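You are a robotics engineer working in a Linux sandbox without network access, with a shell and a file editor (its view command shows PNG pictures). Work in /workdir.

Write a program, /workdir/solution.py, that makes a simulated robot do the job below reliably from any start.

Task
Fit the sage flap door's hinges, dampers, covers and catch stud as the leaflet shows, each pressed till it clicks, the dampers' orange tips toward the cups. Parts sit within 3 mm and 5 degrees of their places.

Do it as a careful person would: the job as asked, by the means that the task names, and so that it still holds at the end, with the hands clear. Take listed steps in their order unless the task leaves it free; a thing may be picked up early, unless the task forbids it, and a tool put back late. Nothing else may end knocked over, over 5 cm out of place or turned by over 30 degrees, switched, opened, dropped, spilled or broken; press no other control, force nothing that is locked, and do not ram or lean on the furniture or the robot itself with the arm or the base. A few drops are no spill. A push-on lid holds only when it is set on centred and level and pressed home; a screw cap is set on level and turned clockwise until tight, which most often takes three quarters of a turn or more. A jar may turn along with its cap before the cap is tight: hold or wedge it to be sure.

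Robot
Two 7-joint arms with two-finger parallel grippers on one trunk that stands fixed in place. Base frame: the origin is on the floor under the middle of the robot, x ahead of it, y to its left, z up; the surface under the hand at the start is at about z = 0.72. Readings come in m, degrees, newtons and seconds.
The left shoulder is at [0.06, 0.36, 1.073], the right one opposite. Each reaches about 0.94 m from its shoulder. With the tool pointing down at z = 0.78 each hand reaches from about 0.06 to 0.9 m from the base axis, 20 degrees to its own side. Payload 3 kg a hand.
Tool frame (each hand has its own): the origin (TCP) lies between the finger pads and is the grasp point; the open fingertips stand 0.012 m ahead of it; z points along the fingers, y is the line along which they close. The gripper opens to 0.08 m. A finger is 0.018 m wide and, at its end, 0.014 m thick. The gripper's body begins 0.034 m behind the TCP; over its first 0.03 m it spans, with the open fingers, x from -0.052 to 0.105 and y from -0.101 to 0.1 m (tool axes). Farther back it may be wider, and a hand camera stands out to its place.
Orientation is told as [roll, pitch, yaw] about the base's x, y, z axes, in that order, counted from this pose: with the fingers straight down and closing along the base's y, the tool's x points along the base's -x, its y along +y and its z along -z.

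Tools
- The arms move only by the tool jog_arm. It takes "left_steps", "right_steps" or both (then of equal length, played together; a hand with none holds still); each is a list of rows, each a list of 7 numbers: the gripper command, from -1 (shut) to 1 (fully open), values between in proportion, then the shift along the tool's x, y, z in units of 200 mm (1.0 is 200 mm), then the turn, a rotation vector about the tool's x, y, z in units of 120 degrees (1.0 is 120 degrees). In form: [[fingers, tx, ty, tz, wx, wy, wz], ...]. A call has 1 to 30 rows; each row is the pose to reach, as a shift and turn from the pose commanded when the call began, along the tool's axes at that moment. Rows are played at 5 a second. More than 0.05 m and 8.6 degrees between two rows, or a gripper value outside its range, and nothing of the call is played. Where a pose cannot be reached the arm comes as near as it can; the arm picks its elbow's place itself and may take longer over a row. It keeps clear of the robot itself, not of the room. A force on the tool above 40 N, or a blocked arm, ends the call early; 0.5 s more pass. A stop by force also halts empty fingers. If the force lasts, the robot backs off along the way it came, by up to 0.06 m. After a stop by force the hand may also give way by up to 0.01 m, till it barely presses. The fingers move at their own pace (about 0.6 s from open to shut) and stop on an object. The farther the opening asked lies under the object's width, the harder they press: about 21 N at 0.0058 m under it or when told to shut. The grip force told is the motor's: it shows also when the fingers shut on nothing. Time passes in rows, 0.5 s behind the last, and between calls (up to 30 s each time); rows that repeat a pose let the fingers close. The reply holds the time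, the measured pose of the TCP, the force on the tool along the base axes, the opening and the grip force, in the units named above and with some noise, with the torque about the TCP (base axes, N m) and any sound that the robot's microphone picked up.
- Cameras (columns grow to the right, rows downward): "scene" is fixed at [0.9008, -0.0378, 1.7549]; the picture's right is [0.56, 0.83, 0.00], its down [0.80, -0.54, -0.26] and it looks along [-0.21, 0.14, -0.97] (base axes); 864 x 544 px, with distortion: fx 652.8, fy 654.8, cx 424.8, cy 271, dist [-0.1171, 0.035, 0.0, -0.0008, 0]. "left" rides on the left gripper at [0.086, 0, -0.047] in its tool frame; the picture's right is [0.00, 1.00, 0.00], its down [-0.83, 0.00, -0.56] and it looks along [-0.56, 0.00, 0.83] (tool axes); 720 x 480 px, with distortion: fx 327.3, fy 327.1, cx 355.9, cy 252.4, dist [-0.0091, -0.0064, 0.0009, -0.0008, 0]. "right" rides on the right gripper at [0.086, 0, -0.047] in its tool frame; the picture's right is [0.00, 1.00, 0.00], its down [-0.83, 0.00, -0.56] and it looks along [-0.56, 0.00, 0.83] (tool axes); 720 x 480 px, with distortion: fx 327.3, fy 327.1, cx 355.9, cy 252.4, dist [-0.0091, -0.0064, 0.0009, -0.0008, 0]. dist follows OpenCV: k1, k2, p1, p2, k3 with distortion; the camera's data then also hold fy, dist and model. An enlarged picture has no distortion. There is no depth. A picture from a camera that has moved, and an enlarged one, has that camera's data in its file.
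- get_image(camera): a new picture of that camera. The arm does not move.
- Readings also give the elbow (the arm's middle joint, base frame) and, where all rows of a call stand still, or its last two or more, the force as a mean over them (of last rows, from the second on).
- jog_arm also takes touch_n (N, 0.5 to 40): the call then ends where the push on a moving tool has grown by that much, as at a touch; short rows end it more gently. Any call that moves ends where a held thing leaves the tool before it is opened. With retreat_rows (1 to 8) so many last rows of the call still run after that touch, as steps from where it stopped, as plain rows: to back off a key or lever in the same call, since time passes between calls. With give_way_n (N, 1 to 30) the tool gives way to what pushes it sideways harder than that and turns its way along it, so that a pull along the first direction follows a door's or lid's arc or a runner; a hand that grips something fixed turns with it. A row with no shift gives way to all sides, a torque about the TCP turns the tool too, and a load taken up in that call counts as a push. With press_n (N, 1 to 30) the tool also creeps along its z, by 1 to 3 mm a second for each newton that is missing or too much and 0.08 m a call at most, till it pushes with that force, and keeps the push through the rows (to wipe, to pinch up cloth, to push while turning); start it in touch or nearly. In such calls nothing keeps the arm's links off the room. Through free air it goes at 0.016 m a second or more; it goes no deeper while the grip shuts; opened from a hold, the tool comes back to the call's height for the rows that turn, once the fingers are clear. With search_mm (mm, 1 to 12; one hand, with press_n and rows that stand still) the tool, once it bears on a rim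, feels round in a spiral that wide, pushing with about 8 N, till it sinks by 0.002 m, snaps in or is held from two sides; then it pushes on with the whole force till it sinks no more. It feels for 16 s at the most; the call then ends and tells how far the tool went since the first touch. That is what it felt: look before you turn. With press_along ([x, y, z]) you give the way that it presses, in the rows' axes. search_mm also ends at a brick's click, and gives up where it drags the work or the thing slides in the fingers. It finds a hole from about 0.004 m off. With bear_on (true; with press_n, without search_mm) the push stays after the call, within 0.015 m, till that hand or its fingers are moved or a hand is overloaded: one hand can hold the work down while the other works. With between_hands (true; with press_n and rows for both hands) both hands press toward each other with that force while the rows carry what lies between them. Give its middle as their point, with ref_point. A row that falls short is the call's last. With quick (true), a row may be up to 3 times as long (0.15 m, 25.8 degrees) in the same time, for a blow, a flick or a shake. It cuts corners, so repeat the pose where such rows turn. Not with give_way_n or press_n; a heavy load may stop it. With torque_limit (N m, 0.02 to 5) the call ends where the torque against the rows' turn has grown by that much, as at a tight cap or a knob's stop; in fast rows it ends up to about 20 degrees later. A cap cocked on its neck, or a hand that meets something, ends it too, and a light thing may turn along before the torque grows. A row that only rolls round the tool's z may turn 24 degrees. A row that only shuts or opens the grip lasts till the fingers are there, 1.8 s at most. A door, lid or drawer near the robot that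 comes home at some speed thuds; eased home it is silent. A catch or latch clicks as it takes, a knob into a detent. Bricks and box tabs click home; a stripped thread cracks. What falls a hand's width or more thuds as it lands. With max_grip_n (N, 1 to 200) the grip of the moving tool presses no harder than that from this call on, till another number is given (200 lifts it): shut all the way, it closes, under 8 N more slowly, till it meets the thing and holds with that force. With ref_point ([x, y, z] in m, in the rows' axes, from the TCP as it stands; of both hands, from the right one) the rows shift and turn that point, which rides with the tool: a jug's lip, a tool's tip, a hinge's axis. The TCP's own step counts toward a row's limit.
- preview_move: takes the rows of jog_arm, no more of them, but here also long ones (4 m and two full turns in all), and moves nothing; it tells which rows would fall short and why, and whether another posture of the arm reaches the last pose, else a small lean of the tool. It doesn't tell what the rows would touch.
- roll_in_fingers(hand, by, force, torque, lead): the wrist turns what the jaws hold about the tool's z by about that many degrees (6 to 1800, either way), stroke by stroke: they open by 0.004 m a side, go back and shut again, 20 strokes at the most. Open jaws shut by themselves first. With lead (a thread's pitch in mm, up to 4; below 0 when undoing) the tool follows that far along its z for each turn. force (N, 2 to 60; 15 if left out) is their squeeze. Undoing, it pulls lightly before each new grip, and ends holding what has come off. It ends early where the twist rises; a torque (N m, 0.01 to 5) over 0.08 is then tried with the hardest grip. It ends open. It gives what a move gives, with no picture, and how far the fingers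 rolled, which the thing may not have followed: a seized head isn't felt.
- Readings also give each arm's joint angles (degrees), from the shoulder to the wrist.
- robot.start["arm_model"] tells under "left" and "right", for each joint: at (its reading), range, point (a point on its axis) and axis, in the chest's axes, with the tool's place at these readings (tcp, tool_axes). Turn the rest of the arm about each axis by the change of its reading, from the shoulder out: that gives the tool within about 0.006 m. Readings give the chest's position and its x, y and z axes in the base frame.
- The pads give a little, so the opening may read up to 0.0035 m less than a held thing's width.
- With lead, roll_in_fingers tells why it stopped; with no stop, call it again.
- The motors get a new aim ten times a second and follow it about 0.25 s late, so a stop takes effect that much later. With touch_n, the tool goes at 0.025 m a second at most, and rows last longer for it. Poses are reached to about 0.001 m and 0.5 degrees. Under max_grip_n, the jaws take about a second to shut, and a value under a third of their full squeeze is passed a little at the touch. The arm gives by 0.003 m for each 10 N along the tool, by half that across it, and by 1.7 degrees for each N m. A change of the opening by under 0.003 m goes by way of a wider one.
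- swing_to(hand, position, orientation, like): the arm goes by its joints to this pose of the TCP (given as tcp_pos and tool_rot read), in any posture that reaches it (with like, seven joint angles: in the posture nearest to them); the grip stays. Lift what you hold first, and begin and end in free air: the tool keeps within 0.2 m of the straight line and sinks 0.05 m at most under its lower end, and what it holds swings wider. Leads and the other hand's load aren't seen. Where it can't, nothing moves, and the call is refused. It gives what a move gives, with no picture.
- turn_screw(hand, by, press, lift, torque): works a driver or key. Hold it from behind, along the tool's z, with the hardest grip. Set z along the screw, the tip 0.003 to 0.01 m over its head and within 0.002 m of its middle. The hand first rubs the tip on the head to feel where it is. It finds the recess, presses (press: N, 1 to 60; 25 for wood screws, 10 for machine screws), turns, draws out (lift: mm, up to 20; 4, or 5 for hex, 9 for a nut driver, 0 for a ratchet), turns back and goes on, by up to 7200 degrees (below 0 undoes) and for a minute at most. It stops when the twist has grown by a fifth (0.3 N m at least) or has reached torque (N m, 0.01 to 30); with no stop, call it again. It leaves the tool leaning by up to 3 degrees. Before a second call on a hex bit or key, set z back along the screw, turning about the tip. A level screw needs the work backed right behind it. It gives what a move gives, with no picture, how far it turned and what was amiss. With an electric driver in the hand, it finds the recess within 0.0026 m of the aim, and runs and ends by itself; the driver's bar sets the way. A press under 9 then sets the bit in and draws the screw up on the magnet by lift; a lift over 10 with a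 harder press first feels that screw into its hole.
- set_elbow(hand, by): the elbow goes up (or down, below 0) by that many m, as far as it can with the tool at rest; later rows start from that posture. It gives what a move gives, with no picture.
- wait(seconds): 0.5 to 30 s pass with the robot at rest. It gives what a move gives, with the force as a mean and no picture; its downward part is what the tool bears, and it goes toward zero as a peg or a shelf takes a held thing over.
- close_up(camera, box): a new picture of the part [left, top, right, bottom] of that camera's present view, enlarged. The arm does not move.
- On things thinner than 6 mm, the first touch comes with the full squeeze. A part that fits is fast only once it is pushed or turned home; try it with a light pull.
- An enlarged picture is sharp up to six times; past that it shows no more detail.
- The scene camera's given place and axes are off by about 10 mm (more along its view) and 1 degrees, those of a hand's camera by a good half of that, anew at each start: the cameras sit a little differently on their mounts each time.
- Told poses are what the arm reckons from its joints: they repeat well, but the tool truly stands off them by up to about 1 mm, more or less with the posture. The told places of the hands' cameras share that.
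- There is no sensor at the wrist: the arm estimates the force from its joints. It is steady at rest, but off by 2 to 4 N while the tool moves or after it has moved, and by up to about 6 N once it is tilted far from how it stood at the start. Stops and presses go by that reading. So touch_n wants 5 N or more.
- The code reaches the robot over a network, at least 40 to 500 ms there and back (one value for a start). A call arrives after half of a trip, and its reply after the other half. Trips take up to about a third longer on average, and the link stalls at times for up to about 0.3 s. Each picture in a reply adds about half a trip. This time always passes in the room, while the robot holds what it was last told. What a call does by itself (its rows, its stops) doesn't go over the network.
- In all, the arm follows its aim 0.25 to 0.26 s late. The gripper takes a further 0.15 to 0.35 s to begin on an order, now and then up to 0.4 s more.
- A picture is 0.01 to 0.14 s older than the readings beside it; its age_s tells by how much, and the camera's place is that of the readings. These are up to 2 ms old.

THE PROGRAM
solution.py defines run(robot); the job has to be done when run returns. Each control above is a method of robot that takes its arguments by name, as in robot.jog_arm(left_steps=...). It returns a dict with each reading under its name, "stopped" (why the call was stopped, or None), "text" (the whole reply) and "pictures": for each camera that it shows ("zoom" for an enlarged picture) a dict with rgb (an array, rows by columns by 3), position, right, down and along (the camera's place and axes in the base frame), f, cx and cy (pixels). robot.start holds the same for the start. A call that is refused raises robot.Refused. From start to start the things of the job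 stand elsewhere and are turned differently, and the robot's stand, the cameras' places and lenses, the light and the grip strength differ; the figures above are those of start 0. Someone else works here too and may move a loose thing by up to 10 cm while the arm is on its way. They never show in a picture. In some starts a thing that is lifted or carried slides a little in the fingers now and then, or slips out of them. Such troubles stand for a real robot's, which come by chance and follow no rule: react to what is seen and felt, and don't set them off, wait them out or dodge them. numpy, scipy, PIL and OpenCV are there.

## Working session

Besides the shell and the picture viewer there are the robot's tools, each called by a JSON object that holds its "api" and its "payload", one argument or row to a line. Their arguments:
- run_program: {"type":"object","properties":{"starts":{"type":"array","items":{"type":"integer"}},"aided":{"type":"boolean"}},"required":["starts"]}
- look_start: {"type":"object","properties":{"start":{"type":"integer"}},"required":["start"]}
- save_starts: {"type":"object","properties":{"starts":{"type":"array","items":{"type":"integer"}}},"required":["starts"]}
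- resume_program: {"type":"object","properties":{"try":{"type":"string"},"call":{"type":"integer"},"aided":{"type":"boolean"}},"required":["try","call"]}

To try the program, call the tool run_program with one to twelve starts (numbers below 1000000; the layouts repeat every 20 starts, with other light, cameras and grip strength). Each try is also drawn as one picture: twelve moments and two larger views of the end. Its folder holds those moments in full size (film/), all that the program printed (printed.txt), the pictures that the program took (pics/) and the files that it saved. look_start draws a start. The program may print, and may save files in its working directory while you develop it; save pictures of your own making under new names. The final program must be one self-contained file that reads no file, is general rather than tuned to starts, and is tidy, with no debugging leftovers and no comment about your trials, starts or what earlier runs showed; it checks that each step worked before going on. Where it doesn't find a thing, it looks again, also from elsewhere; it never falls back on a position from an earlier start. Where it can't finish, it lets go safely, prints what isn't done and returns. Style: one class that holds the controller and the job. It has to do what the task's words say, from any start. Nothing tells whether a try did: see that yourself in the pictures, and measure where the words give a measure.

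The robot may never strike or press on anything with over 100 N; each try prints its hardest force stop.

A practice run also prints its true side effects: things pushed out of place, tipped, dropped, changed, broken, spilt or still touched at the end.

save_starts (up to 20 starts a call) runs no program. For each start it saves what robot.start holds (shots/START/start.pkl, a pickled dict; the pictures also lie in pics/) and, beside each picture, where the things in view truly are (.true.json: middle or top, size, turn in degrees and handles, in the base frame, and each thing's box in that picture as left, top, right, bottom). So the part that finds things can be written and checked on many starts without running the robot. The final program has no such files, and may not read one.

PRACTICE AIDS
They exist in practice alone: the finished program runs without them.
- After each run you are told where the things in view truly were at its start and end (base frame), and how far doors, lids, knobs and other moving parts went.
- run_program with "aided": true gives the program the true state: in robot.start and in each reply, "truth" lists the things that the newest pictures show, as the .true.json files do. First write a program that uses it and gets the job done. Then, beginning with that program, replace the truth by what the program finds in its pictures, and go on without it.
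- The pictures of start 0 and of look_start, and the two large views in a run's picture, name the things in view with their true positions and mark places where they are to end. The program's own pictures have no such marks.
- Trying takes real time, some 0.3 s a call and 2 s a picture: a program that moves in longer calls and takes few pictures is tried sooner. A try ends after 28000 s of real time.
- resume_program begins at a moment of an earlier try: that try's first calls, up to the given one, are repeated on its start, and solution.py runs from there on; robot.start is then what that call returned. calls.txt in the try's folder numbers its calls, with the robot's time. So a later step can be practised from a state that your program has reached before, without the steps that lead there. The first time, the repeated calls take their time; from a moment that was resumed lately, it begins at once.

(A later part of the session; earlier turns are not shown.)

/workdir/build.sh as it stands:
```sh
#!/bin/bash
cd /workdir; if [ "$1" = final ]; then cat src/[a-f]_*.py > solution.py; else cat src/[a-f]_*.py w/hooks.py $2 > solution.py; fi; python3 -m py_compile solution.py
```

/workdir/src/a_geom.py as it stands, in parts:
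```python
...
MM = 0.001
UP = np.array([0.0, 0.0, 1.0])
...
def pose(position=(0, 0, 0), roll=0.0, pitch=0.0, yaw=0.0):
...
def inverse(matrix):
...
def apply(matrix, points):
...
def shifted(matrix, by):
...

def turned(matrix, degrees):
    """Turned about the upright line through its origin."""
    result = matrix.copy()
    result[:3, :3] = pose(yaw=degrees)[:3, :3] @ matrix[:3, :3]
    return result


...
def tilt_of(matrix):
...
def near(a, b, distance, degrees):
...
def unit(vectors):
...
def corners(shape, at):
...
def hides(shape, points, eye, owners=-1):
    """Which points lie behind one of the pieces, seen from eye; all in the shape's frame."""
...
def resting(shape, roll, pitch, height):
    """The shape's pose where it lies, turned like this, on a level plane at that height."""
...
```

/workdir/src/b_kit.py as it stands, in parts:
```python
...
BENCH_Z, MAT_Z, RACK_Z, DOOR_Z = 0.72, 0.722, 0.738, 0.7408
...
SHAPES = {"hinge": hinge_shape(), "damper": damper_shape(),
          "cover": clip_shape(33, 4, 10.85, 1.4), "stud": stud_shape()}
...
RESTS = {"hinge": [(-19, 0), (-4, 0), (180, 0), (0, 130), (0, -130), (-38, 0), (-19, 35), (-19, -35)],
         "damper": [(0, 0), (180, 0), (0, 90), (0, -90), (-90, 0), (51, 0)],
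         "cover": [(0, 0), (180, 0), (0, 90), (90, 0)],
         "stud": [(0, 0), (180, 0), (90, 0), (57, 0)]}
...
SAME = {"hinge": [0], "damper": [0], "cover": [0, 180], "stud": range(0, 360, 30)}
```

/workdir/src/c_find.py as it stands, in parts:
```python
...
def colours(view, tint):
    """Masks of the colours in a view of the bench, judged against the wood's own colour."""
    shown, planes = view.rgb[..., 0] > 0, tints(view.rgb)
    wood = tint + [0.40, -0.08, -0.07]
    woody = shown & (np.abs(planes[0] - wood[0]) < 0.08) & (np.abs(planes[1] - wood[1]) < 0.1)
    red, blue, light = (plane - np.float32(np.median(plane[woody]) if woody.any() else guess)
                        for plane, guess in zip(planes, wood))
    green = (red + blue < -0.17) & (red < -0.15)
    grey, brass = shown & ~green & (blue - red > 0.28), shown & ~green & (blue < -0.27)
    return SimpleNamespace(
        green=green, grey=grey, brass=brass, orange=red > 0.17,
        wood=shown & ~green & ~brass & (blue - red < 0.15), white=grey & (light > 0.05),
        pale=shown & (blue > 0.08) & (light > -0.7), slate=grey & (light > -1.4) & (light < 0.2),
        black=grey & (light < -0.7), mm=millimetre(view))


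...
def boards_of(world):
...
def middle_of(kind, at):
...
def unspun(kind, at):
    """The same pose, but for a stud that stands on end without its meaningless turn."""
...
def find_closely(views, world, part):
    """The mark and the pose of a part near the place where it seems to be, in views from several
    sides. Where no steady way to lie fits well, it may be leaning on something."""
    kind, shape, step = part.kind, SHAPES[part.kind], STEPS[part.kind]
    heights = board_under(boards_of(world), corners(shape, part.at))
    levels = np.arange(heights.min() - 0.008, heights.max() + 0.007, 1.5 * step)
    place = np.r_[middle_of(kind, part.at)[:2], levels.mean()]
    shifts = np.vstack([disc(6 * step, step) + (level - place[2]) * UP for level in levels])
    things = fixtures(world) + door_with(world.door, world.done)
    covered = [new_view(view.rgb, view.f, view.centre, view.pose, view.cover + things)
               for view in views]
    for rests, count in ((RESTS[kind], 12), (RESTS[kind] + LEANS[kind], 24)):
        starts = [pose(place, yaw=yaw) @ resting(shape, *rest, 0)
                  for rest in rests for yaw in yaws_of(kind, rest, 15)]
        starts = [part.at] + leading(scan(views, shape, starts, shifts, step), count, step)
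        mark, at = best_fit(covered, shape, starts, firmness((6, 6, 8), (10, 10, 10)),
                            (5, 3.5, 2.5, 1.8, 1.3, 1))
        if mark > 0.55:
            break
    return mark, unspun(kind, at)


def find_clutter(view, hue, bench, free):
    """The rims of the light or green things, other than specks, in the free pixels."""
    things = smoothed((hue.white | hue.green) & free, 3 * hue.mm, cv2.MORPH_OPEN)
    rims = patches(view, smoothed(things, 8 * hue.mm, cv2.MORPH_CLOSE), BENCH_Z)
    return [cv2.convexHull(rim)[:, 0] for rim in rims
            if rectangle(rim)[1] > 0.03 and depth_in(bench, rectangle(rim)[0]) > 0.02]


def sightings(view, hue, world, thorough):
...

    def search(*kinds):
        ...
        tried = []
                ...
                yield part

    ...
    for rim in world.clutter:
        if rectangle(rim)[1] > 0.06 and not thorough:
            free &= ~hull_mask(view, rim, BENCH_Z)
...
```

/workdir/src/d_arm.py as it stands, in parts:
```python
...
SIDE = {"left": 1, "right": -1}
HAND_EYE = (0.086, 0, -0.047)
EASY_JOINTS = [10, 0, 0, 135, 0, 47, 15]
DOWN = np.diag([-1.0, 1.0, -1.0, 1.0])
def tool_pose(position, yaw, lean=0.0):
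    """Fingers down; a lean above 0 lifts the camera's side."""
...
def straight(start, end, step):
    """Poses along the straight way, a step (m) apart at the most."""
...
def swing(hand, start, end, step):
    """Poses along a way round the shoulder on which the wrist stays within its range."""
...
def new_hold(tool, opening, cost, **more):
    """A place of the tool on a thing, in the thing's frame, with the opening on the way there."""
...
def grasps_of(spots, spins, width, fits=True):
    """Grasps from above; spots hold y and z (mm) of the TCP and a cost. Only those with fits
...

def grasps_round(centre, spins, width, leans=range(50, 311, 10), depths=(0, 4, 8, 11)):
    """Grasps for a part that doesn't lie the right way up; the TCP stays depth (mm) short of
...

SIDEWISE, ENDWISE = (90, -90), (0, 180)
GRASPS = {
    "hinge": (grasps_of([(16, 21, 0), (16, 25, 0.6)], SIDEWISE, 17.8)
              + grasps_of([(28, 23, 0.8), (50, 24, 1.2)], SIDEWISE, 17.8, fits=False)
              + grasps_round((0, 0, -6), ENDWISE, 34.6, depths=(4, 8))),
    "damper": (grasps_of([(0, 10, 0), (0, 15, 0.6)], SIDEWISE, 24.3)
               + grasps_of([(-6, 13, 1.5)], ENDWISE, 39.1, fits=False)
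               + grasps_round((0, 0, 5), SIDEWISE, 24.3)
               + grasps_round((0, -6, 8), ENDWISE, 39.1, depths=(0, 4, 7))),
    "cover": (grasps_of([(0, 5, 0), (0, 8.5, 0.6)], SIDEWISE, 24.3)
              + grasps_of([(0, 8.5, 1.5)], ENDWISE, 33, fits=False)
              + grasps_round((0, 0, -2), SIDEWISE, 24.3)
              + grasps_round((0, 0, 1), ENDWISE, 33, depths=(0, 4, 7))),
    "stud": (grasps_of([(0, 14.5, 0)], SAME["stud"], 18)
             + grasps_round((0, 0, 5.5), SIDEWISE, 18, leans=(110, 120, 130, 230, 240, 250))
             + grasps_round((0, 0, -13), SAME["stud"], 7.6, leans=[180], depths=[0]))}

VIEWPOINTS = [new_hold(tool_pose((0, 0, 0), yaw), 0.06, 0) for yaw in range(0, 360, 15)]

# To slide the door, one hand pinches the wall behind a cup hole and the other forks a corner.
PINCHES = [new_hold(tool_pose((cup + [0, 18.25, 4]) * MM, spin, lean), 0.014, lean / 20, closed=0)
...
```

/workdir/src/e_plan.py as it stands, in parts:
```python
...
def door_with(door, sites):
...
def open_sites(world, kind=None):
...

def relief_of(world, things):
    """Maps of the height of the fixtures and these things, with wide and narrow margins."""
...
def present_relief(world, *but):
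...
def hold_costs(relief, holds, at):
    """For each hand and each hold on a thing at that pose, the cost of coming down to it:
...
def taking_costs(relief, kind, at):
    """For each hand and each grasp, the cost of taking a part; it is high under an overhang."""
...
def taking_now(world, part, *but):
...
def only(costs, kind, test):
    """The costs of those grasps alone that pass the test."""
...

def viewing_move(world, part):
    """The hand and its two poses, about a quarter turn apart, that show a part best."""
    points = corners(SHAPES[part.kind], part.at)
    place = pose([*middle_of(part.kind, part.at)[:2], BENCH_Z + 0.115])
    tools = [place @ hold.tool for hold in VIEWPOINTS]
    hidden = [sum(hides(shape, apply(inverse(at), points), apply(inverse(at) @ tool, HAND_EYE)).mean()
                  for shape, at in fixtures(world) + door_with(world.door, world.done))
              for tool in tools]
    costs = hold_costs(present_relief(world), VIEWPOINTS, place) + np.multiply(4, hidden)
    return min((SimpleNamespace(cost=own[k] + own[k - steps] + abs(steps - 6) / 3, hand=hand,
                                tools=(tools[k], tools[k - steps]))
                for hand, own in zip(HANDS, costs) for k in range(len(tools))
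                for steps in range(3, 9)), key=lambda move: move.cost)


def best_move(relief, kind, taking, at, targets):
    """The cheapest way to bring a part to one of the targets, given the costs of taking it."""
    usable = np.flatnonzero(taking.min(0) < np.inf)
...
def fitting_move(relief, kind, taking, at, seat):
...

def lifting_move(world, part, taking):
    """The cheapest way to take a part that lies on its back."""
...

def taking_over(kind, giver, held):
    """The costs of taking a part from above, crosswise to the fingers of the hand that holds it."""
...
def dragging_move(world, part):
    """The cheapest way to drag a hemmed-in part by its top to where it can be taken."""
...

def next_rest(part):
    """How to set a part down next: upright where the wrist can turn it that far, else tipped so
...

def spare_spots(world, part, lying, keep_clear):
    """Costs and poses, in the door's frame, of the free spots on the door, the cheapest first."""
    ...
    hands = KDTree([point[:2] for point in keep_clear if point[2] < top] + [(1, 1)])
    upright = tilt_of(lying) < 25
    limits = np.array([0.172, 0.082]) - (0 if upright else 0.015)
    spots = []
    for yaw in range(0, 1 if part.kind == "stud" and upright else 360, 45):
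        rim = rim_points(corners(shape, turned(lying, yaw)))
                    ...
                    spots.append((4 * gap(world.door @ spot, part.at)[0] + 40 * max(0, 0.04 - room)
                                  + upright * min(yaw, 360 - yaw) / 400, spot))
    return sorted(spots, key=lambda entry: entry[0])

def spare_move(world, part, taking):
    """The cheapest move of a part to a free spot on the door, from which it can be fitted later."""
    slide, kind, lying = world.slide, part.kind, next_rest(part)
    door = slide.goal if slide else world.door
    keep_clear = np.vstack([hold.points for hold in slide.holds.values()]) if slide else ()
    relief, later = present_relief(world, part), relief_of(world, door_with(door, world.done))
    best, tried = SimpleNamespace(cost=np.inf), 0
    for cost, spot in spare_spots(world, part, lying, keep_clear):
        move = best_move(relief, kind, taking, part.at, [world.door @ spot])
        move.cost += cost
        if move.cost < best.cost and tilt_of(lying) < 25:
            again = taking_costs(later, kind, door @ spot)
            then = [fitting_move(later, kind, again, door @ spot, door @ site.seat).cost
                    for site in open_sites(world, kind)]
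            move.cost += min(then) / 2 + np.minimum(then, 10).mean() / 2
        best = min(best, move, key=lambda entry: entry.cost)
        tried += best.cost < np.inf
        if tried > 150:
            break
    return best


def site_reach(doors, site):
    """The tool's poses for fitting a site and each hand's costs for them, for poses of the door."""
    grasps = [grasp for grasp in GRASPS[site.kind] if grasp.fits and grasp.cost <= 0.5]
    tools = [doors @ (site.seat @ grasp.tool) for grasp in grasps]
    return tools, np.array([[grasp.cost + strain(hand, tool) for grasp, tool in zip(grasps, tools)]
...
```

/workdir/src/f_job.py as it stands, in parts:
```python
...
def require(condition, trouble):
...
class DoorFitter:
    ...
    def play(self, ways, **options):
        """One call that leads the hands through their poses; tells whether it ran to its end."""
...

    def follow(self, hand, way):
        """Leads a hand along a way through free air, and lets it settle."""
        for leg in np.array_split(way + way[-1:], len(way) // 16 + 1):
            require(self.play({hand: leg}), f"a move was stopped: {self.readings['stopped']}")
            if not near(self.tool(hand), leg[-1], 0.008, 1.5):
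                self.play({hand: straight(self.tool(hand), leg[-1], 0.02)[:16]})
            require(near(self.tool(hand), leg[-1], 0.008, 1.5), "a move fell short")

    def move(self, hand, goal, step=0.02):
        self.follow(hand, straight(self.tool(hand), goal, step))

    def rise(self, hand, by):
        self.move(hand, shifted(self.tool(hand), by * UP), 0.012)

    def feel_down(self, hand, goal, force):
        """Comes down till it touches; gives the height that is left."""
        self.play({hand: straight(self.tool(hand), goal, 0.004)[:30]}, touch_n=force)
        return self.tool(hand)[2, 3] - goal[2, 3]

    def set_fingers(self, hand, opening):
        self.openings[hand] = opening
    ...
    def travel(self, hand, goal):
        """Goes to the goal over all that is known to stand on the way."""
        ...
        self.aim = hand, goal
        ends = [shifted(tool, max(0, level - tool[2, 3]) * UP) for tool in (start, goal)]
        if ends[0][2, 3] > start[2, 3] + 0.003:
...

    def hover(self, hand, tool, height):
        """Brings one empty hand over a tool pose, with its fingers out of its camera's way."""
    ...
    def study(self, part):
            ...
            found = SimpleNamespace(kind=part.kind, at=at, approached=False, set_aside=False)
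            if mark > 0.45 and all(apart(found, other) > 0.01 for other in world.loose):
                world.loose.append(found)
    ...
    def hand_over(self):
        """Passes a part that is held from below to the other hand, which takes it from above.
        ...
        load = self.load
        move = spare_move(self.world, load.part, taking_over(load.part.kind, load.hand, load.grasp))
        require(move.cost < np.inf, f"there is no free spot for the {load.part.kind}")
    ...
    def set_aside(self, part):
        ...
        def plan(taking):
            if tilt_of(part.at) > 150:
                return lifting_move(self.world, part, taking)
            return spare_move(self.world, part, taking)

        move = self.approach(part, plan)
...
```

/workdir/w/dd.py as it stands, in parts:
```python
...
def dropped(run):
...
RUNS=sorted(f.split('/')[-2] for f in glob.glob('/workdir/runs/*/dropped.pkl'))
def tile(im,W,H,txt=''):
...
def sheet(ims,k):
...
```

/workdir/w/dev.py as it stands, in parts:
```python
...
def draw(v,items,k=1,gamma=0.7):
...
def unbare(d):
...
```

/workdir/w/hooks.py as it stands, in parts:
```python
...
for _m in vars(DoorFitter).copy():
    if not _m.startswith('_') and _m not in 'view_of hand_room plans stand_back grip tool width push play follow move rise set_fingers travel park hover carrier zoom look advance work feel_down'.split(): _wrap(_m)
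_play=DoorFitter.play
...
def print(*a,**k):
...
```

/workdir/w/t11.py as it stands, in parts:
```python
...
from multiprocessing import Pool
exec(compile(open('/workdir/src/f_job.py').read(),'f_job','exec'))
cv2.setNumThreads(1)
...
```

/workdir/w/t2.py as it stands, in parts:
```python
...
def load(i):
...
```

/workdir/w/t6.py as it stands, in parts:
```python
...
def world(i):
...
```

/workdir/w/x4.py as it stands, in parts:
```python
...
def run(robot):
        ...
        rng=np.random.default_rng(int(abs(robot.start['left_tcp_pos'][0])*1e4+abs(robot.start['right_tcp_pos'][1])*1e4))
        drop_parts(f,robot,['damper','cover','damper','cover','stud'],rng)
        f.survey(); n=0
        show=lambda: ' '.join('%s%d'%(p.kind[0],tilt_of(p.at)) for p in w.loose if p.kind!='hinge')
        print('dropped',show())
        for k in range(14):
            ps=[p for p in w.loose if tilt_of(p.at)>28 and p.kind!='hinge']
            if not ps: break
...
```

```bash
cd /workdir; export OMP_NUM_THREADS=1 OPENBLAS_NUM_THREADS=1; python3 - <<'E'
import sys; sys.path.insert(0,'w'); from ed import *
C='src/c_find.py'
sub(C,'''    grey, brass = shown & ~green & (blue - red > 0.28), shown & ~green & (blue < -0.27)
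''','''    gaudy = green | (blue - red > 0.8)
    grey, brass = shown & ~gaudy & (blue - red > 0.28), shown & ~gaudy & (blue < -0.27)
''','green=green, grey=grey','gaudy=gaudy, grey=grey','(hue.white | hue.green) & free','(hue.white | hue.gaudy) & free',
'the light or green things','the light, green or blue things',' > 0.06 and not thorough:',' > 0.06:',
'''        if mark > 0.55:
            break
    return mark, unspun(kind, at)''','''        mark *= middle_of(kind, at)[2] > BENCH_Z + 0.003
        if mark > 0.55:
            break
    return mark, unspun(kind, at)''')
D='src/d_arm.py'
cut(D,'def grasps_round','SIDEWISE, ENDWISE','''def grasps_round(centres, spins, width, leans=range(50, 311, 10), depths=(0, 4, 8, 11)):
    """Grasps for a part that doesn't lie the right way up; the TCP stays depth (mm) short of
    a centre, the first of which is the best."""
    return [new_hold(tool_pose(np.multiply(centre, MM), spin, lean) @ pose(-depth * MM * UP),
                     (width + 12) * MM, depth / 8 + (centre != centres[0]), width=width * MM,
                     fits=False)
            for centre, spin, lean, depth in itertools.product(centres, spins, leans, depths)]


''')
cut(D,'GRASPS = {','VIEWPOINTS =','''GRASPS = {
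    "hinge": (grasps_of([(16, 21, 0), (16, 25, 0.6)], SIDEWISE, 17.8)
              + grasps_of([(28, 23, 0.8), (50, 24, 1.2)], SIDEWISE, 17.8, fits=False)
              + grasps_round([(0, 0, -6)], ENDWISE, 34.6, depths=(4, 8))),
    "damper": (grasps_of([(0, 10, 0), (0, 15, 0.6)], SIDEWISE, 24.3)
               + grasps_of([(-6, 13, 1.5)], ENDWISE, 39.1, fits=False)
               + grasps_round([(0, 0, 5), (0, -7, 3), (0, 7, 3)], SIDEWISE, 24.3)
               + grasps_round([(0, -6, 8)], ENDWISE, 39.1, depths=(0, 4, 7))),
    "cover": (grasps_of([(0, 5, 0), (0, 8.5, 0.6)], SIDEWISE, 24.3)
              + grasps_of([(0, 8.5, 1.5)], ENDWISE, 33, fits=False)
              + grasps_round([(0, 0, -2), (0, -10, -3), (0, 10, -3)], SIDEWISE, 24.3)
              + grasps_round([(0, 0, 1), (-9, 0, -3), (9, 0, -3)], ENDWISE, 33, depths=(0, 4, 7))),
    "stud": (grasps_of([(0, 14.5, 0)], SAME["stud"], 18)
             + grasps_round([(0, 0, 5.5)], SIDEWISE, 18, [*range(40, 131, 10), *range(230, 321, 10)])
             + grasps_round([(0, 0, -13)], SAME["stud"], 7.6, leans=[180], depths=[0]))}

''')
cut(D,'VIEWPOINTS =','# To slide the door, one','''# Places from which a hand's camera looks at a part: nine leans for each of 24 turns.
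VIEWPOINTS = [new_hold(pose((0, 0, 0), roll, pitch, yaw) @ tool_pose(0.1 * UP, 0), 0.06,
                       (abs(roll) + abs(pitch)) / 30)
              for yaw in range(0, 360, 15) for roll in (0, 18, -18) for pitch in (0, 18, -18)]

''')
E='src/e_plan.py'
cut(E,'def viewing_move','def best_move','''def viewing_move(world, part):
    """The hand and its two poses, about a quarter turn apart, that show a part best."""
    points = corners(SHAPES[part.kind], part.at)
    place = pose([*middle_of(part.kind, part.at)[:2], BENCH_Z + 0.017])
    tools = place @ np.array([hold.tool for hold in VIEWPOINTS])
    costs = hold_costs(present_relief(world), VIEWPOINTS, place) + [h.cost for h in VIEWPOINTS]
    for shape, at in boards_of(world):
        costs += [4 * hides(shape, apply(inverse(at), points), apply(tool, HAND_EYE)).mean()
                  for tool in inverse(at) @ tools]
    tools, costs = tools.reshape(24, 9, 4, 4), costs.reshape(2, 24, 9)
    return min((SimpleNamespace(cost=own[k].min() + own[k - steps].min() + abs(steps - 6) / 3,
                                hand=hand, tools=[tools[i, own[i].argmin()] for i in (k, k - steps)])
                for hand, own in zip(HANDS, costs) for k in range(24) for steps in range(3, 9)),
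               key=lambda move: move.cost)


''')
cut(E,'def next_rest','def spare_spots','''def next_rests(part):
    """The ways to set a part down next, the better first: upright where the wrist can turn it that
    far, else tipped so that it falls upright or onto its back, from which the other hand can take
    it over; failing that, as it is."""
    shape, tilt = SHAPES[part.kind], tilt_of(part.at)

    def tipped(degrees):
        axis = unit(np.cross(UP, part.at[:3, 2]))
        turn = Rotation.from_rotvec(axis * np.radians(degrees)) * Rotation.from_matrix(part.at[:3, :3])
        return resting(shape, *turn.as_euler("xyz", degrees=True)[:2], MM)

    upright = resting(shape, *RESTS[part.kind][0], 0)
    if tilt < 25 or tilt > 165:
        return [upright]
    if tilt < (35 if part.kind == "stud" else 60):
        return [upright, tipped(0)]
    return [tipped(min(55, 180 - tilt) if part.kind == "stud" or tilt > 110 else -55), tipped(0)]


''')
cut(E,'def spare_move','def site_reach','''def spare_move(world, part, taking):
    """The cheapest move of a part to a free spot on the door, from which it can be fitted later."""
    slide, kind = world.slide, part.kind
    door = slide.goal if slide else world.door
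    keep_clear = np.vstack([hold.points for hold in slide.holds.values()]) if slide else ()
    relief, later = present_relief(world, part), relief_of(world, door_with(door, world.done))
    best, tried = SimpleNamespace(cost=np.inf), 0
    for lying in next_rests(part):
        for cost, spot in spare_spots(world, part, lying, keep_clear):
            move = best_move(relief, kind, taking, part.at, [world.door @ spot])
            move.cost += cost + 10 * near(world.door @ spot, part.at, 0.03, 20)
            if move.cost < best.cost and tilt_of(lying) < 25:
                again = taking_costs(later, kind, door @ spot)
                then = [fitting_move(later, kind, again, door @ spot, door @ site.seat).cost
                        for site in open_sites(world, kind)]
                move.cost += min(then) / 2 + np.minimum(then, 10).mean() / 2
            best = min(best, move, key=lambda entry: entry.cost)
            tried += best.cost < np.inf
            if tried > 150:
                break
        if tried:
            break
    return best


''')
F='src/f_job.py'
cut(F,'    def follow','    def rise','''    def follow(self, hand, way):
        """Leads a hand along a way through free air; tells whether the arm could keep to it."""
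        for leg in np.array_split(way + way[-1:], len(way) // 16 + 1):
            require(self.play({hand: leg}), f"a move was stopped: {self.readings['stopped']}")
            if not near(self.tool(hand), leg[-1], 0.008, 1.5):
                self.play({hand: straight(self.tool(hand), leg[-1], 0.02)[:16]})
            if not near(self.tool(hand), leg[-1], 0.008, 1.5):
                return False
        return True

    def move(self, hand, goal, step=0.02):
        require(self.follow(hand, straight(self.tool(hand), goal, step)), "a move fell short")

    def unwind(self, hand, goal):
        """Swings an arm, high in the air, into an easy posture."""
        angles = Rotation.from_matrix((goal @ DOWN)[:3, :3]).as_euler("xyz", degrees=True)
        self.readings = self.robot.swing_to(hand=hand, position=goal[:3, 3].tolist(),
                                            orientation=angles.tolist(), like=EASY_JOINTS)

''')
cut(F,'        ends = [shifted(tool, max(0, level','    def hover','''        ends = [raised(start, level), raised(goal, level)]
        way_up = straight(start, ends[0], 0.02) if level > start[2, 3] + 0.003 else None
        way_down = straight(ends[1], goal, 0.02) if level > goal[2, 3] + MM else None
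        if not all(self.follow(hand, way)
                   for way in (way_up, swing(hand, *ends, 0.04), way_down) if way):
            self.follow(hand, straight(self.tool(hand), raised(self.tool(hand), 0.97), 0.02))
            require(self.tool(hand)[2, 3] > 0.9, "the arm can't rise")
            self.unwind(hand, raised(goal, 0.97))
            self.move(hand, goal)

    def park(self, *hands):
        """Takes hands aside, out of each other's way and out of the scene camera's view."""
        for hand in hands:
            aside = tool_pose((0.25, 0.72 * SIDE[hand], 1.05), 45 * SIDE[hand])
            if not near(self.tool(hand), aside, 0.02, 5):
                self.travel(hand, aside)
                with contextlib.suppress(self.robot.Refused):
                    self.unwind(hand, aside)

''')
sub(F,'if mark > 0.45 and all','if mark > 0.5 and all','''            if tilt_of(part.at) > 150:
                return lifting_move(self.world, part, taking)
            return spare_move(self.world, part, taking)
''','''            if on_its_back(part):
                return lifting_move(self.world, part, taking)
            return spare_move(self.world, part, taking)
''','''            if tilt_of(part.at) > 150:
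                move = self.hand_over()''','''            if on_its_back(part):
                move = self.hand_over()''')
sub(E,'def relief_of','''def on_its_back(part):
    return tilt_of(part.at) > 165


def relief_of''','    if tilt < 25 or tilt > 165:','    if tilt < 25 or on_its_back(part):')
A='src/a_geom.py'
sub(A,'def turned(','''def raised(matrix, height):
    """Lifted to that height, unless it is higher already."""
    return shifted(matrix, max(0, height - matrix[2, 3]) * UP)


def turned(''')
E
sed -i 's/rise set_fingers travel/rise set_fingers travel/' w/hooks.py; grep -n "next_rest\b" src/*.py
```

```text
(no output)
```

```bash
cd /workdir; export OMP_NUM_THREADS=1 OPENBLAS_NUM_THREADS=1; python3 - <<'E'
import sys; sys.path.insert(0,'w'); from ed import *
E='src/e_plan.py'; F='src/f_job.py'
sub(E,'''def on_its_back(part):
    return tilt_of(part.at) > 165


''','','    if tilt < 25 or on_its_back(part):','    if tilt < 25:',
'''    upright = resting(shape, *RESTS[part.kind][0], 0)
''','','return [upright]','return [upright(part.kind)]','return [upright, tipped(0)]','return [upright(part.kind), tipped(0)]',
'def next_rests(part):','''def upright(kind):
    return resting(SHAPES[kind], *RESTS[kind][0], 0)


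def next_rests(part):''',
'def spare_move(world, part, taking):','def spare_move(world, part, taking, rests):','for lying in next_rests(part):','for lying in rests:',
'''    upright = tilt_of(lying) < 25
    limits = np.array([0.172, 0.082]) - (0 if upright else 0.015)''','''    steady = tilt_of(lying) < 25
    limits = np.array([0.172, 0.082]) - (0 if steady else 0.015)''','"stud" and upright else','"stud" and steady else','+ upright * min','+ steady * min')
cut(E,'def lifting_move','def taking_over','''def from_below(grasp):
    return grasp.tool[2, 2] > 0.99


def lifting_move(world, part, taking):
    """The cheapest way to take a part that lies on its back."""
    return best_move(present_relief(world, part), part.kind, only(taking, part.kind, from_below),
                     part.at, [part.at])


''')
sub(F,'''            if on_its_back(part):
                return lifting_move(self.world, part, taking)
            return spare_move(self.world, part, taking)
''','''            lift = lifting_move(self.world, part, taking)
            if lift.cost < np.inf:
                return lift
            return spare_move(self.world, part, taking, next_rests(part))
''','if on_its_back(part):\n                move','if from_below(move.grasp):\n                move',
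'''        move = spare_move(self.world, load.part, taking_over(load.part.kind, load.hand, load.grasp))''',
'''        move = spare_move(self.world, load.part, taking_over(load.part.kind, load.hand, load.grasp),
                          [upright(load.part.kind)])''')
E
cat > w/t15.py <<'E'
# mock righting on the dropped parts (true-ish poses from the two close views, cached)
from dd import *
from multiprocessing import Pool
import os
cv2.setNumThreads(1)
def poses(r):
    fn=f'/workdir/data/dp_{r}.pkl'
    if os.path.exists(fn): return pickle.load(open(fn,'rb'))
    w,t,d=dropped(r); out=[]
    for x in t:
        views=[unbare(b) for y,b in d['close'] if y['centre']==x['centre']]; k=x['kind']
        p=SimpleNamespace(kind=k,at=shifted(resting(SHAPES[k],0,0,0),[*x['centre'][:2],0.73]))
        m,at=find_closely(views,w,p); out.append((k,at,m,x))
    pickle.dump(out,open(fn,'wb')); return out
def one(r):
    t0=time.process_time(); ps=poses(r); w,t,d=dropped(r); w.loose=[SimpleNamespace(kind=k,at=at,set_aside=False) for k,at,m,x in ps]; o=[]
    for p,(k,at,m,x) in zip(w.loose,ps):
        s='%s%d/%d m%d e%.0f v%.1f:'%(k[0],x['tilt'],tilt_of(at),100*m,1e3*norm(middle_of(k,at)-x['centre']),viewing_move(w,p).cost); tk=taking_now(w,p)
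        fm=min(fitting_move(present_relief(w,p),k,tk,p.at,w.door@site.seat).cost for site in open_sites(w,k))
        if fm<np.inf: s+='fit%.1f'%fm
        elif tk.min()==np.inf: s+='drag%.1f'%dragging_move(w,p).cost
        elif lifting_move(w,p,tk).cost<np.inf: s+='lift%.1f'%lifting_move(w,p,tk).cost
        else:
            mv=spare_move(w,p,tk,next_rests(p)); s+='to%d %.1f'%(tilt_of(mv.target),mv.cost) if mv.cost<np.inf else 'STUCK'
        o.append(s)
    return r[-3:]+'\n  '+'\n  '.join(o)+' %.0fs'%(time.process_time()-t0)
if __name__=='__main__':
    for o in Pool(2).imap(one,[r for r in RUNS if len(sys.argv)<2 or r[-3:] in sys.argv[1:]]): print(o,flush=True)
E
cd w; time python3 t15.py
```

```text
121
  h28/28 m66 e1 v0.4:draginf
  d95/95 m62 e1 v0.3:to40 2.9
  c180/178 m65 e1 v1.4:lift1.3
  h0/0 m62 e1 v4.3:fit0.5
  d90/89 m70 e1 v0.4:drag3.6
  c0/1 m74 e1 v1.6:fit0.5
  s90/91 m71 e1 v0.4:to146 3.9 20s
124
  h19/19 m55 e1 v0.6:fit1.3
  d90/89 m67 e1 v0.4:to34 3.7
  c0/0 m80 e1 v0.4:fit1.8
  h19/18 m59 e1 v0.5:fit0.8
  d0/0 m72 e1 v0.4:fit1.1
  c177/177 m58 e2 v0.5:lift1.5
  s180/179 m72 e2 v1.1:lift0.6 17s
129
  h23/22 m66 e1 v0.4:fit0.9
  d90/89 m62 e1 v0.5:to34 3.0
  c25/23 m72 e1 v0.6:to0 3.6
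  h42/42 m64 e1 v0.6:to42 5.0
  d180/179 m64 e1 v0.4:lift0.9
  c180/179 m63 e1 v0.4:lift1.4
  s90/90 m73 e0 v0.3:to90 3.0 20s
131
  h35/35 m55 e1 v0.6:fit1.4
  d180/179 m63 e1 v0.5:lift1.0
  c0/0 m77 e1 v0.8:fit1.1
  h135/135 m59 e1 v0.6:STUCK
  d180/179 m62 e1 v1.8:to180 3.9
  c0/0 m67 e0 v1.8:to0 5.9
  s90/92 m68 e0 v0.5:to147 4.7 21s
134
  h2/2 m55 e1 v0.4:draginf
  d126/127 m48 e1 v0.4:draginf
  c0/0 m78 e1 v0.5:fit0.7
  h15/13 m62 e1 v0.4:fit7.9
  d90/90 m74 e0 v2.9:draginf
  c0/0 m80 e1 v0.6:fit0.6
  s57/58 m60 e1 v0.5:to113 3.6 37smultiprocessing.pool.RemoteTraceback: 
"""
Traceback (most recent call last):
  File "/workdir/w/t15.py", line 16, in one
    t0=time.process_time(); ps=poses(r); w,t,d=dropped(r); w.loose=[SimpleNamespace(kind=k,at=at,set_aside=False) for k,at,m,x in ps]; o=[]
                               ~~~~~^^^
  File "/workdir/w/t15.py", line 13, in poses
    m,at=find_closely(views,w,p); out.append((k,at,m,x))
         ~~~~~~~~~~~~^^^^^^^^^^^
  File "/workdir/src/c_find.py", line 282, in find_closely
    starts = [part.at] + leading(scan(views, shape, starts, shifts, step), count, step)
                                 ~~~~^^^^^^^^^^^^^^^^^^^^^^^^^^^^^^^^^^^^
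  File "/workdir/src/a_geom.py", line 489, in scan
    for _ in range(2 * score.any()):
                       ^^^^^^^^^
AttributeError: 'int' object has no attribute 'any'
"""

The above exception was the direct cause of the following exception:

Traceback (most recent call last):
  File "/workdir/w/t15.py", line 28, in <module>
    for o in Pool(2).imap(one,[r for r in RUNS if len(sys.argv)<2 or r[-3:] in sys.argv[1:]]): print(o,flush=True)
             ~~~~~~~~~~~~^^^^^^^^^^^^^^^^^^^^^^^^^^^^^^^^^^^^^^^^^^^^^^^^^^^^^^^^^^^^^^^^^^^^
AttributeError: 'int' object has no attribute 'any'

real	1m16.655s
user	2m8.862s
sys	0m2.015s
```

```bash
cd /workdir/w; export OMP_NUM_THREADS=1 OPENBLAS_NUM_THREADS=1; sed -i "s/        p=SimpleNamespace(kind=k,at=shifted/        if not views: continue\n        p=SimpleNamespace(kind=k,at=shifted/" t15.py; python3 t15.py 137; cat > t16.py <<'E'
from t15 import *
ims=[]
for r,i in (('121',0),('131',3),('134',0),('134',1),('134',4),('129',3)):
    r='023_start'+r; w,t,d=dropped(r); k,at,m,x=poses(r)[i]
    for y,b in d['close']:
        if y['centre']==x['centre']: ims.append(tile(draw(unbare(b),[(SHAPES[k],at)],1),400,270,'%s %s %d'%(r[-3:],k,x['tilt'])))
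sheet(ims,4)
E
python3 t16.py
```

```text
137
  h12/11 m59 e2 v1.8:fit0.7
  d180/179 m63 e1 v0.4:lift3.7
  c180/175 m55 e2 v0.3:lift4.8
  h19/18 m59 e1 v1.5:fit0.5
  d90/90 m70 e1 v0.3:to35 3.2
  c180/179 m62 e1 v1.4:to180 4.6 16s
```

View /workdir/w/a.png

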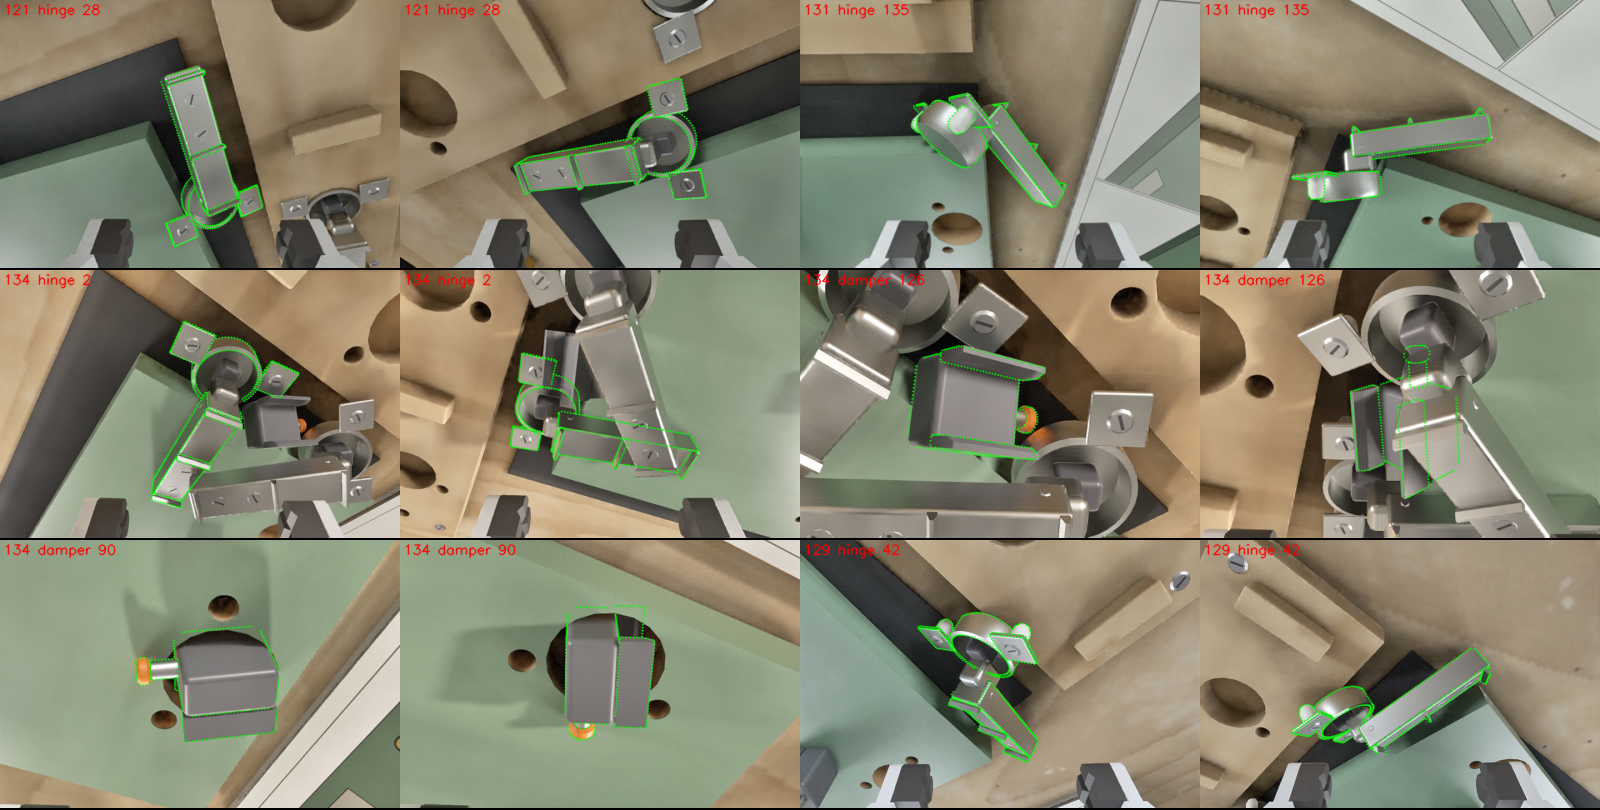

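```bash
cd /workdir; export OMP_NUM_THREADS=1 OPENBLAS_NUM_THREADS=1; python3 - <<'E'
import sys; sys.path.insert(0,'w'); from ed import *
D='src/d_arm.py'
sub(D,'''              + grasps_of([(28, 23, 0.8), (50, 24, 1.2)], SIDEWISE, 17.8, fits=False)
              + grasps_round([(0, 0, -6)], ENDWISE, 34.6, depths=(4, 8))),''','''              + grasps_of([(28, 23, 0.8), (50, 24, 1.2), (14, 27.5, 2), (28, 27.5, 2), (62, 27.5, 3)],
                          SIDEWISE, 17.8, fits=False)
              + grasps_round([(0, 0, -6)], ENDWISE, 34.6, range(60, 301, 10), depths=(4, 8))),''',
'ENDWISE, 39.1, depths=(0, 4, 7))','ENDWISE, 39.1, depths=(0, 4, 7, 10))')
sub('w/t15.py',"""    for p,(k,at,m,x) in zip(w.loose,ps):
""","""    for p,(k,at,m,x) in zip(list(w.loose),ps):
        w.loose=[p]
""")
E
cd w; python3 t15.py | grep -v "fit[0-9]"
```

```text
121
  h28/28 m66 e1 v0.4:to18 4.3
  d95/95 m62 e1 v0.3:to40 2.9
  c180/178 m65 e1 v1.4:lift1.3
  d90/89 m70 e1 v0.4:drag3.6
  s90/91 m71 e1 v0.4:to146 3.7 4s
124
  d90/89 m67 e1 v0.4:to34 3.2
  c177/177 m58 e2 v0.5:lift1.5
  s180/179 m72 e2 v1.1:lift0.6 1s
129
  d90/89 m62 e1 v0.5:to34 2.8
  c25/23 m72 e1 v0.6:to0 3.6
  h42/42 m64 e1 v0.6:draginf
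  d180/179 m64 e1 v0.4:lift0.9
  c180/179 m63 e1 v0.4:lift1.4
  s90/90 m73 e0 v0.3:to90 2.9 5s
131
  d180/179 m63 e1 v0.5:lift1.0
  h135/135 m59 e1 v0.6:to180 2.7
  d180/179 m62 e1 v1.8:to180 2.3
  c0/0 m67 e0 v1.8:to0 5.1
  s90/92 m68 e0 v0.5:to147 3.9 4s
134
  d126/127 m48 e1 v0.4:draginf
  d90/90 m74 e0 v2.9:draginf
  s57/58 m60 e1 v0.5:to113 3.6 1s
137
  d180/179 m63 e1 v0.4:lift3.7
  c180/175 m55 e2 v0.3:lift2.2
  d90/90 m70 e1 v0.3:to35 3.2
  c180/179 m62 e1 v1.4:to180 4.6 1s
```

```bash
cd /workdir; export OMP_NUM_THREADS=1 OPENBLAS_NUM_THREADS=1; python3 - <<'E'
import sys; sys.path.insert(0,'w'); from ed import *
D='src/d_arm.py'
sub(D,'''SIDEWISE, ENDWISE = (90, -90), (0, 180)
''','''def grasps_askew(centre, spins, width):
    """Grasps for a part that leans to one side; the fingers roll it straight as they shut."""
    return [new_hold(pose(np.multiply(centre, MM), pitch=roll) @ tool_pose(0.006 * UP, spin, lean),
                     (width + 14) * MM, 3 + abs(lean) / 40, width=width * MM, fits=False)
            for roll, spin, lean in itertools.product((-25, 25), spins, (0, 15, -15))]


SIDEWISE, ENDWISE = (90, -90), (0, 180)
''','''              + grasps_round([(0, 0, -6)], ENDWISE''','''              + grasps_askew((0, 20, 17), SIDEWISE, 17.8)
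              + grasps_round([(0, 0, -6)], ENDWISE''')
E
cd w; python3 t15.py 129 | grep -v "fit[0-9]"; cd ..; python3 - <<'E'
s=open('w/x4.py').read()
s=s.replace("['damper','cover','damper','cover','stud']","['hinge','cover','cover','damper','stud']").replace("ps=[p for p in w.loose if tilt_of(p.at)>28 and p.kind!='hinge']","ps=[p for p in w.loose if min(fitting_move(present_relief(w,p),p.kind,taking_now(w,p),p.at,w.door@x.seat).cost for x in open_sites(w,p.kind))==np.inf and not p.set_aside]").replace(" for p in w.loose if p.kind!='hinge')"," for p in w.loose)").replace("range(14)","range(10)")
open('w/x4.py','w').write(s)
E
./build.sh dev w/x4.py
```

```text
129
  d90/89 m62 e1 v0.5:to34 2.8
  c25/23 m72 e1 v0.6:to0 3.6
  h42/42 m64 e1 v0.6:draginf
  d180/179 m64 e1 v0.4:lift0.9
  c180/179 m63 e1 v0.4:lift1.4
  s90/90 m73 e0 v0.3:to90 2.9 5s
```

{"api": "run_program", "payload": {
  "starts": [161,163,169,173]
}}

```text
start 161: the program ran to its end; ended at 947 s after 459 calls; force stops 0; side effects: none; picture: runs/025_start161/film.png
truly, at the start (base frame, m): sage flap door middle [0.51, -0.116, 0.731], turned -91.0 degrees; press-in hinge middle [0.411, 0.155, 0.746], turned -90.0 degrees; soft-close damper middle [0.293, -0.156, 0.731], turned -7.0 degrees; arm cover middle [0.331, -0.318, 0.727], turned -61.0 degrees; press-in hinge middle [0.541, 0.155, 0.746], turned -90.0 degrees; soft-close damper middle [0.306, 0.033, 0.731], turned 85.0 degrees; arm cover middle [0.373, 0.07, 0.729], turned 32.0 degrees; catch stud middle [0.25, 0.064, 0.73], turned 59.0 degrees; yellow socket breaker middle [0.664, -0.505, 0.761], turned -90.0 degrees; surge cartridge middle [0.535, -0.495, 0.732], turned -90.0 degrees; black leakage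 switch middle [0.775, -0.44, 0.761], turned -90.0 degrees; green light breaker middle [0.664, -0.555, 0.761], turned -90.0 degrees; surge protector base middle [0.775, -0.5, 0.749], turned -90.0 degrees; flap door leaflet middle [0.785, -0.034, 0.794], turned -88.0 degrees; green earth bar middle [0.523, -0.58, 0.731], turned -90.0 degrees; purple hob breaker middle [0.664, -0.605, 0.761], turned -90.0 degrees
truly, at the end (base frame, m): sage flap door middle [0.51, -0.116, 0.731], turned -91.0 degrees; press-in hinge middle [0.484, 0.047, 0.754], turned -140.0 degrees; soft-close damper middle [0.458, -0.089, 0.752], turned 37.0 degrees; arm cover middle [0.479, -0.206, 0.748], turned -90.0 degrees; press-in hinge middle [0.541, 0.155, 0.746], turned -90.0 degrees; arm cover middle [0.541, -0.092, 0.748], turned -90.0 degrees; catch stud middle [0.494, -0.145, 0.751], turned -8.0 degrees; flap door leaflet middle [0.785, -0.034, 0.794], turned -88.0 degrees; surge cartridge middle [0.535, -0.495, 0.732], turned -90.0 degrees; yellow socket breaker middle [0.664, -0.505, 0.761], turned -90.0 degrees; black leakage switch middle [0.775, -0.44, 0.761], turned -90.0 degrees; blue neutral bar middle [0.523, -0.68, 0.731], turned -90.0 degrees; green earth bar middle [0.523, -0.58, 0.731], turned -90.0 degrees; green light breaker middle [0.664, -0.555, 0.761], turned -90.0 degrees
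dropped h18 h0 d0 c179 d0 c179 s92
521 try c179 -> h18 h0 d0 d0 c179 s92 c0
597 try c179 ! it found no way there; nothing moved -> h18 h0 c179 d0 c0 d0 s92
721 try c179 ! it found no way there; nothing moved -> h18 h0 d0 c0 d0 c0 s92
846 try s92 -> h18 h0 d0 c0 d0 c0 s179
885 try s179 -> h18 h0 d0 c0 d0 c0 s0
sim 947s real 715s cpu 144s

start 163: the program ran to its end; ended at 829 s after 396 calls; force stops 0; side effects: none; picture: runs/025_start163/film.png
truly, at the start (base frame, m): sage flap door middle [0.634, -0.02, 0.731], turned -37.0 degrees; press-in hinge middle [0.393, 0.117, 0.746], turned -45.0 degrees; soft-close damper middle [0.287, 0.048, 0.731], turned -165.0 degrees; arm cover middle [0.484, -0.123, 0.727], turned 47.0 degrees; press-in hinge middle [0.485, 0.209, 0.746], turned -45.0 degrees; soft-close damper middle [0.434, -0.076, 0.731], turned -2.0 degrees; arm cover middle [0.618, -0.243, 0.727], turned 67.0 degrees; catch stud middle [0.522, -0.159, 0.73], turned 15.0 degrees; flap door leaflet middle [0.867, 0.235, 0.794], turned -42.0 degrees
truly, at the end (base frame, m): sage flap door middle [0.634, -0.02, 0.731], turned -37.0 degrees; press-in hinge middle [0.446, 0.06, 0.737], turned 155.0 degrees; soft-close damper middle [0.52, 0.029, 0.752], turned -37.0 degrees; arm cover middle [0.698, -0.032, 0.748], turned -35.0 degrees; press-in hinge middle [0.485, 0.209, 0.746], turned -45.0 degrees; soft-close damper middle [0.548, -0.037, 0.752], turned -100.0 degrees; arm cover middle [0.867, -0.015, 0.732], turned -97.0 degrees; catch stud middle [0.646, -0.105, 0.751], turned 9.0 degrees
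dropped h23 h0 s179 c0 d0 d1 c90
501 try s179 -> h23 h0 c0 d0 d1 c90 s0
568 try d1 -> h23 h0 c0 d0 c90 s0 d0
602 try c90 drag ! the cover can't be taken -> h23 h0 s0 c0 d0 d0 c90
683 try c90 drag ! the cover can't be taken -> h23 h0 s0 c0 d0 d0 c90
700 try c90 drag ! the cover can't be taken -> h23 h0 s0 c0 d0 d0 c90
700 try c90 drag ! the cover can't be taken -> h23 h0 s0 c0 d0 d0 c90
700 try c90 drag ! the cover can't be taken -> h23 h0 s0 c0 d0 d0 c90
700 try c90 drag ! the cover can't be taken -> h23 h0 s0 c0 d0 d0 c90
700 try c90 drag ! the cover can't be taken -> h23 h0 s0 c0 d0 d0 c90
700 try c90 drag ! the cover can't be taken -> h23 h0 s0 c0 d0 d0 c90
sim 700s real 747s cpu 244s

start 169: the program ran to its end; ended at 684 s after 313 calls; force stops 0; side effects: none; picture: runs/025_start169/film.png
truly, at the start (base frame, m): sage flap door middle [0.536, -0.164, 0.731], turned -100.0 degrees; press-in hinge middle [0.461, 0.105, 0.746], turned -90.0 degrees; soft-close damper middle [0.352, 0.042, 0.731], turned 162.0 degrees; arm cover middle [0.352, -0.422, 0.727], turned 72.0 degrees; press-in hinge middle [0.572, 0.132, 0.738], turned -172.0 degrees; soft-close damper middle [0.341, -0.128, 0.731], turned -104.0 degrees; arm cover middle [0.356, -0.063, 0.727], turned -140.0 degrees; catch stud middle [0.374, -0.199, 0.73], turned -104.0 degrees; surge cartridge middle [0.585, -0.545, 0.732], turned -90.0 degrees; yellow socket breaker middle [0.714, -0.555, 0.761], turned -90.0 degrees; green earth bar middle [0.573, -0.63, 0.731], turned -90.0 degrees
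truly, at the end (base frame, m): sage flap door middle [0.536, -0.164, 0.731], turned -100.0 degrees; press-in hinge middle [0.495, 0.012, 0.742], turned 159.0 degrees; soft-close damper middle [0.352, 0.042, 0.731], turned 162.0 degrees; arm cover middle [0.548, -0.171, 0.748], turned 158.0 degrees; press-in hinge middle [0.572, 0.132, 0.738], turned -172.0 degrees; soft-close damper middle [0.559, -0.031, 0.752], turned -99.0 degrees; arm cover middle [0.547, -0.227, 0.748], turned -164.0 degrees; catch stud middle [0.518, -0.099, 0.751], turned 34.0 degrees; flap door leaflet middle [0.885, -0.191, 0.794], turned -97.0 degrees
dropped h3 h6 d0 s179 c0 c2 d179
503 try s179 -> h3 h6 d0 c0 c2 d179 s0
599 try d179 -> h3 h6 d0 c0 c2 s0 d0
sim 684s real 503s cpu 97s

start 173: the program ran to its end; ended at 1350 s after 574 calls; force stops 0; side effects: none; picture: runs/025_start173/film.png
truly, at the start (base frame, m): sage flap door middle [0.653, 0.121, 0.731], turned -43.0 degrees; press-in hinge middle [0.393, 0.259, 0.746], turned -45.0 degrees; soft-close damper middle [0.4, 0.162, 0.731], turned -56.0 degrees; arm cover middle [0.54, 0.02, 0.727], turned -174.0 degrees; press-in hinge middle [0.509, 0.407, 0.738], turned 107.0 degrees; soft-close damper middle [0.636, -0.096, 0.731], turned -117.0 degrees; arm cover middle [0.688, -0.153, 0.727], turned 140.0 degrees; catch stud middle [0.425, 0.104, 0.73], turned 14.0 degrees
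truly, at the end (base frame, m): sage flap door middle [0.653, 0.121, 0.731], turned -43.0 degrees; press-in hinge middle [0.639, 0.108, 0.754], turned 174.0 degrees; soft-close damper middle [0.4, 0.162, 0.731], turned -56.0 degrees; arm cover middle [0.502, 0.18, 0.748], turned 137.0 degrees; press-in hinge middle [0.509, 0.407, 0.738], turned 107.0 degrees; soft-close damper middle [0.693, 0.024, 0.752], turned -46.0 degrees; arm cover middle [0.679, -0.172, 0.736], turned -101.0 degrees; catch stud middle [0.516, 0.111, 0.732], turned -73.0 degrees
dropped h3 h18 c178 d0 s0 d94 c66
592 try c178 ! it found no way there; nothing moved -> h3 h18 c0 d0 s0 d94 c65
813 try d94 -> h3 h18 c0 d0 s0 c65 d0
910 try s0 drag ! the stud can't be taken -> h3 h18 c0 d0 s0 d0 c65
1060 try s0 drag ! the stud can't be taken -> h3 h18 c0 d0 s0 d0 c65
1093 try s0 drag ! the stud can't be taken -> h3 h18 c0 d0 s0 d0 c65
1093 try s0 drag ! the stud can't be taken -> h3 h18 c0 d0 s0 d0 c65
1093 try s0 drag ! the stud can't be taken -> h3 h18 c0 d0 s0 d0 c65
1093 try s0 drag ! the stud can't be taken -> h3 h18 c0 d0 s0 d0 c65
1093 try s0 drag ! the stud can't be taken -> h3 h18 c0 d0 s0 d0 c65
1093 try s0 drag ! the stud can't be taken -> h3 h18 c0 d0 s0 d0 c65
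sim 1093s real 1286s cpu 518s
```

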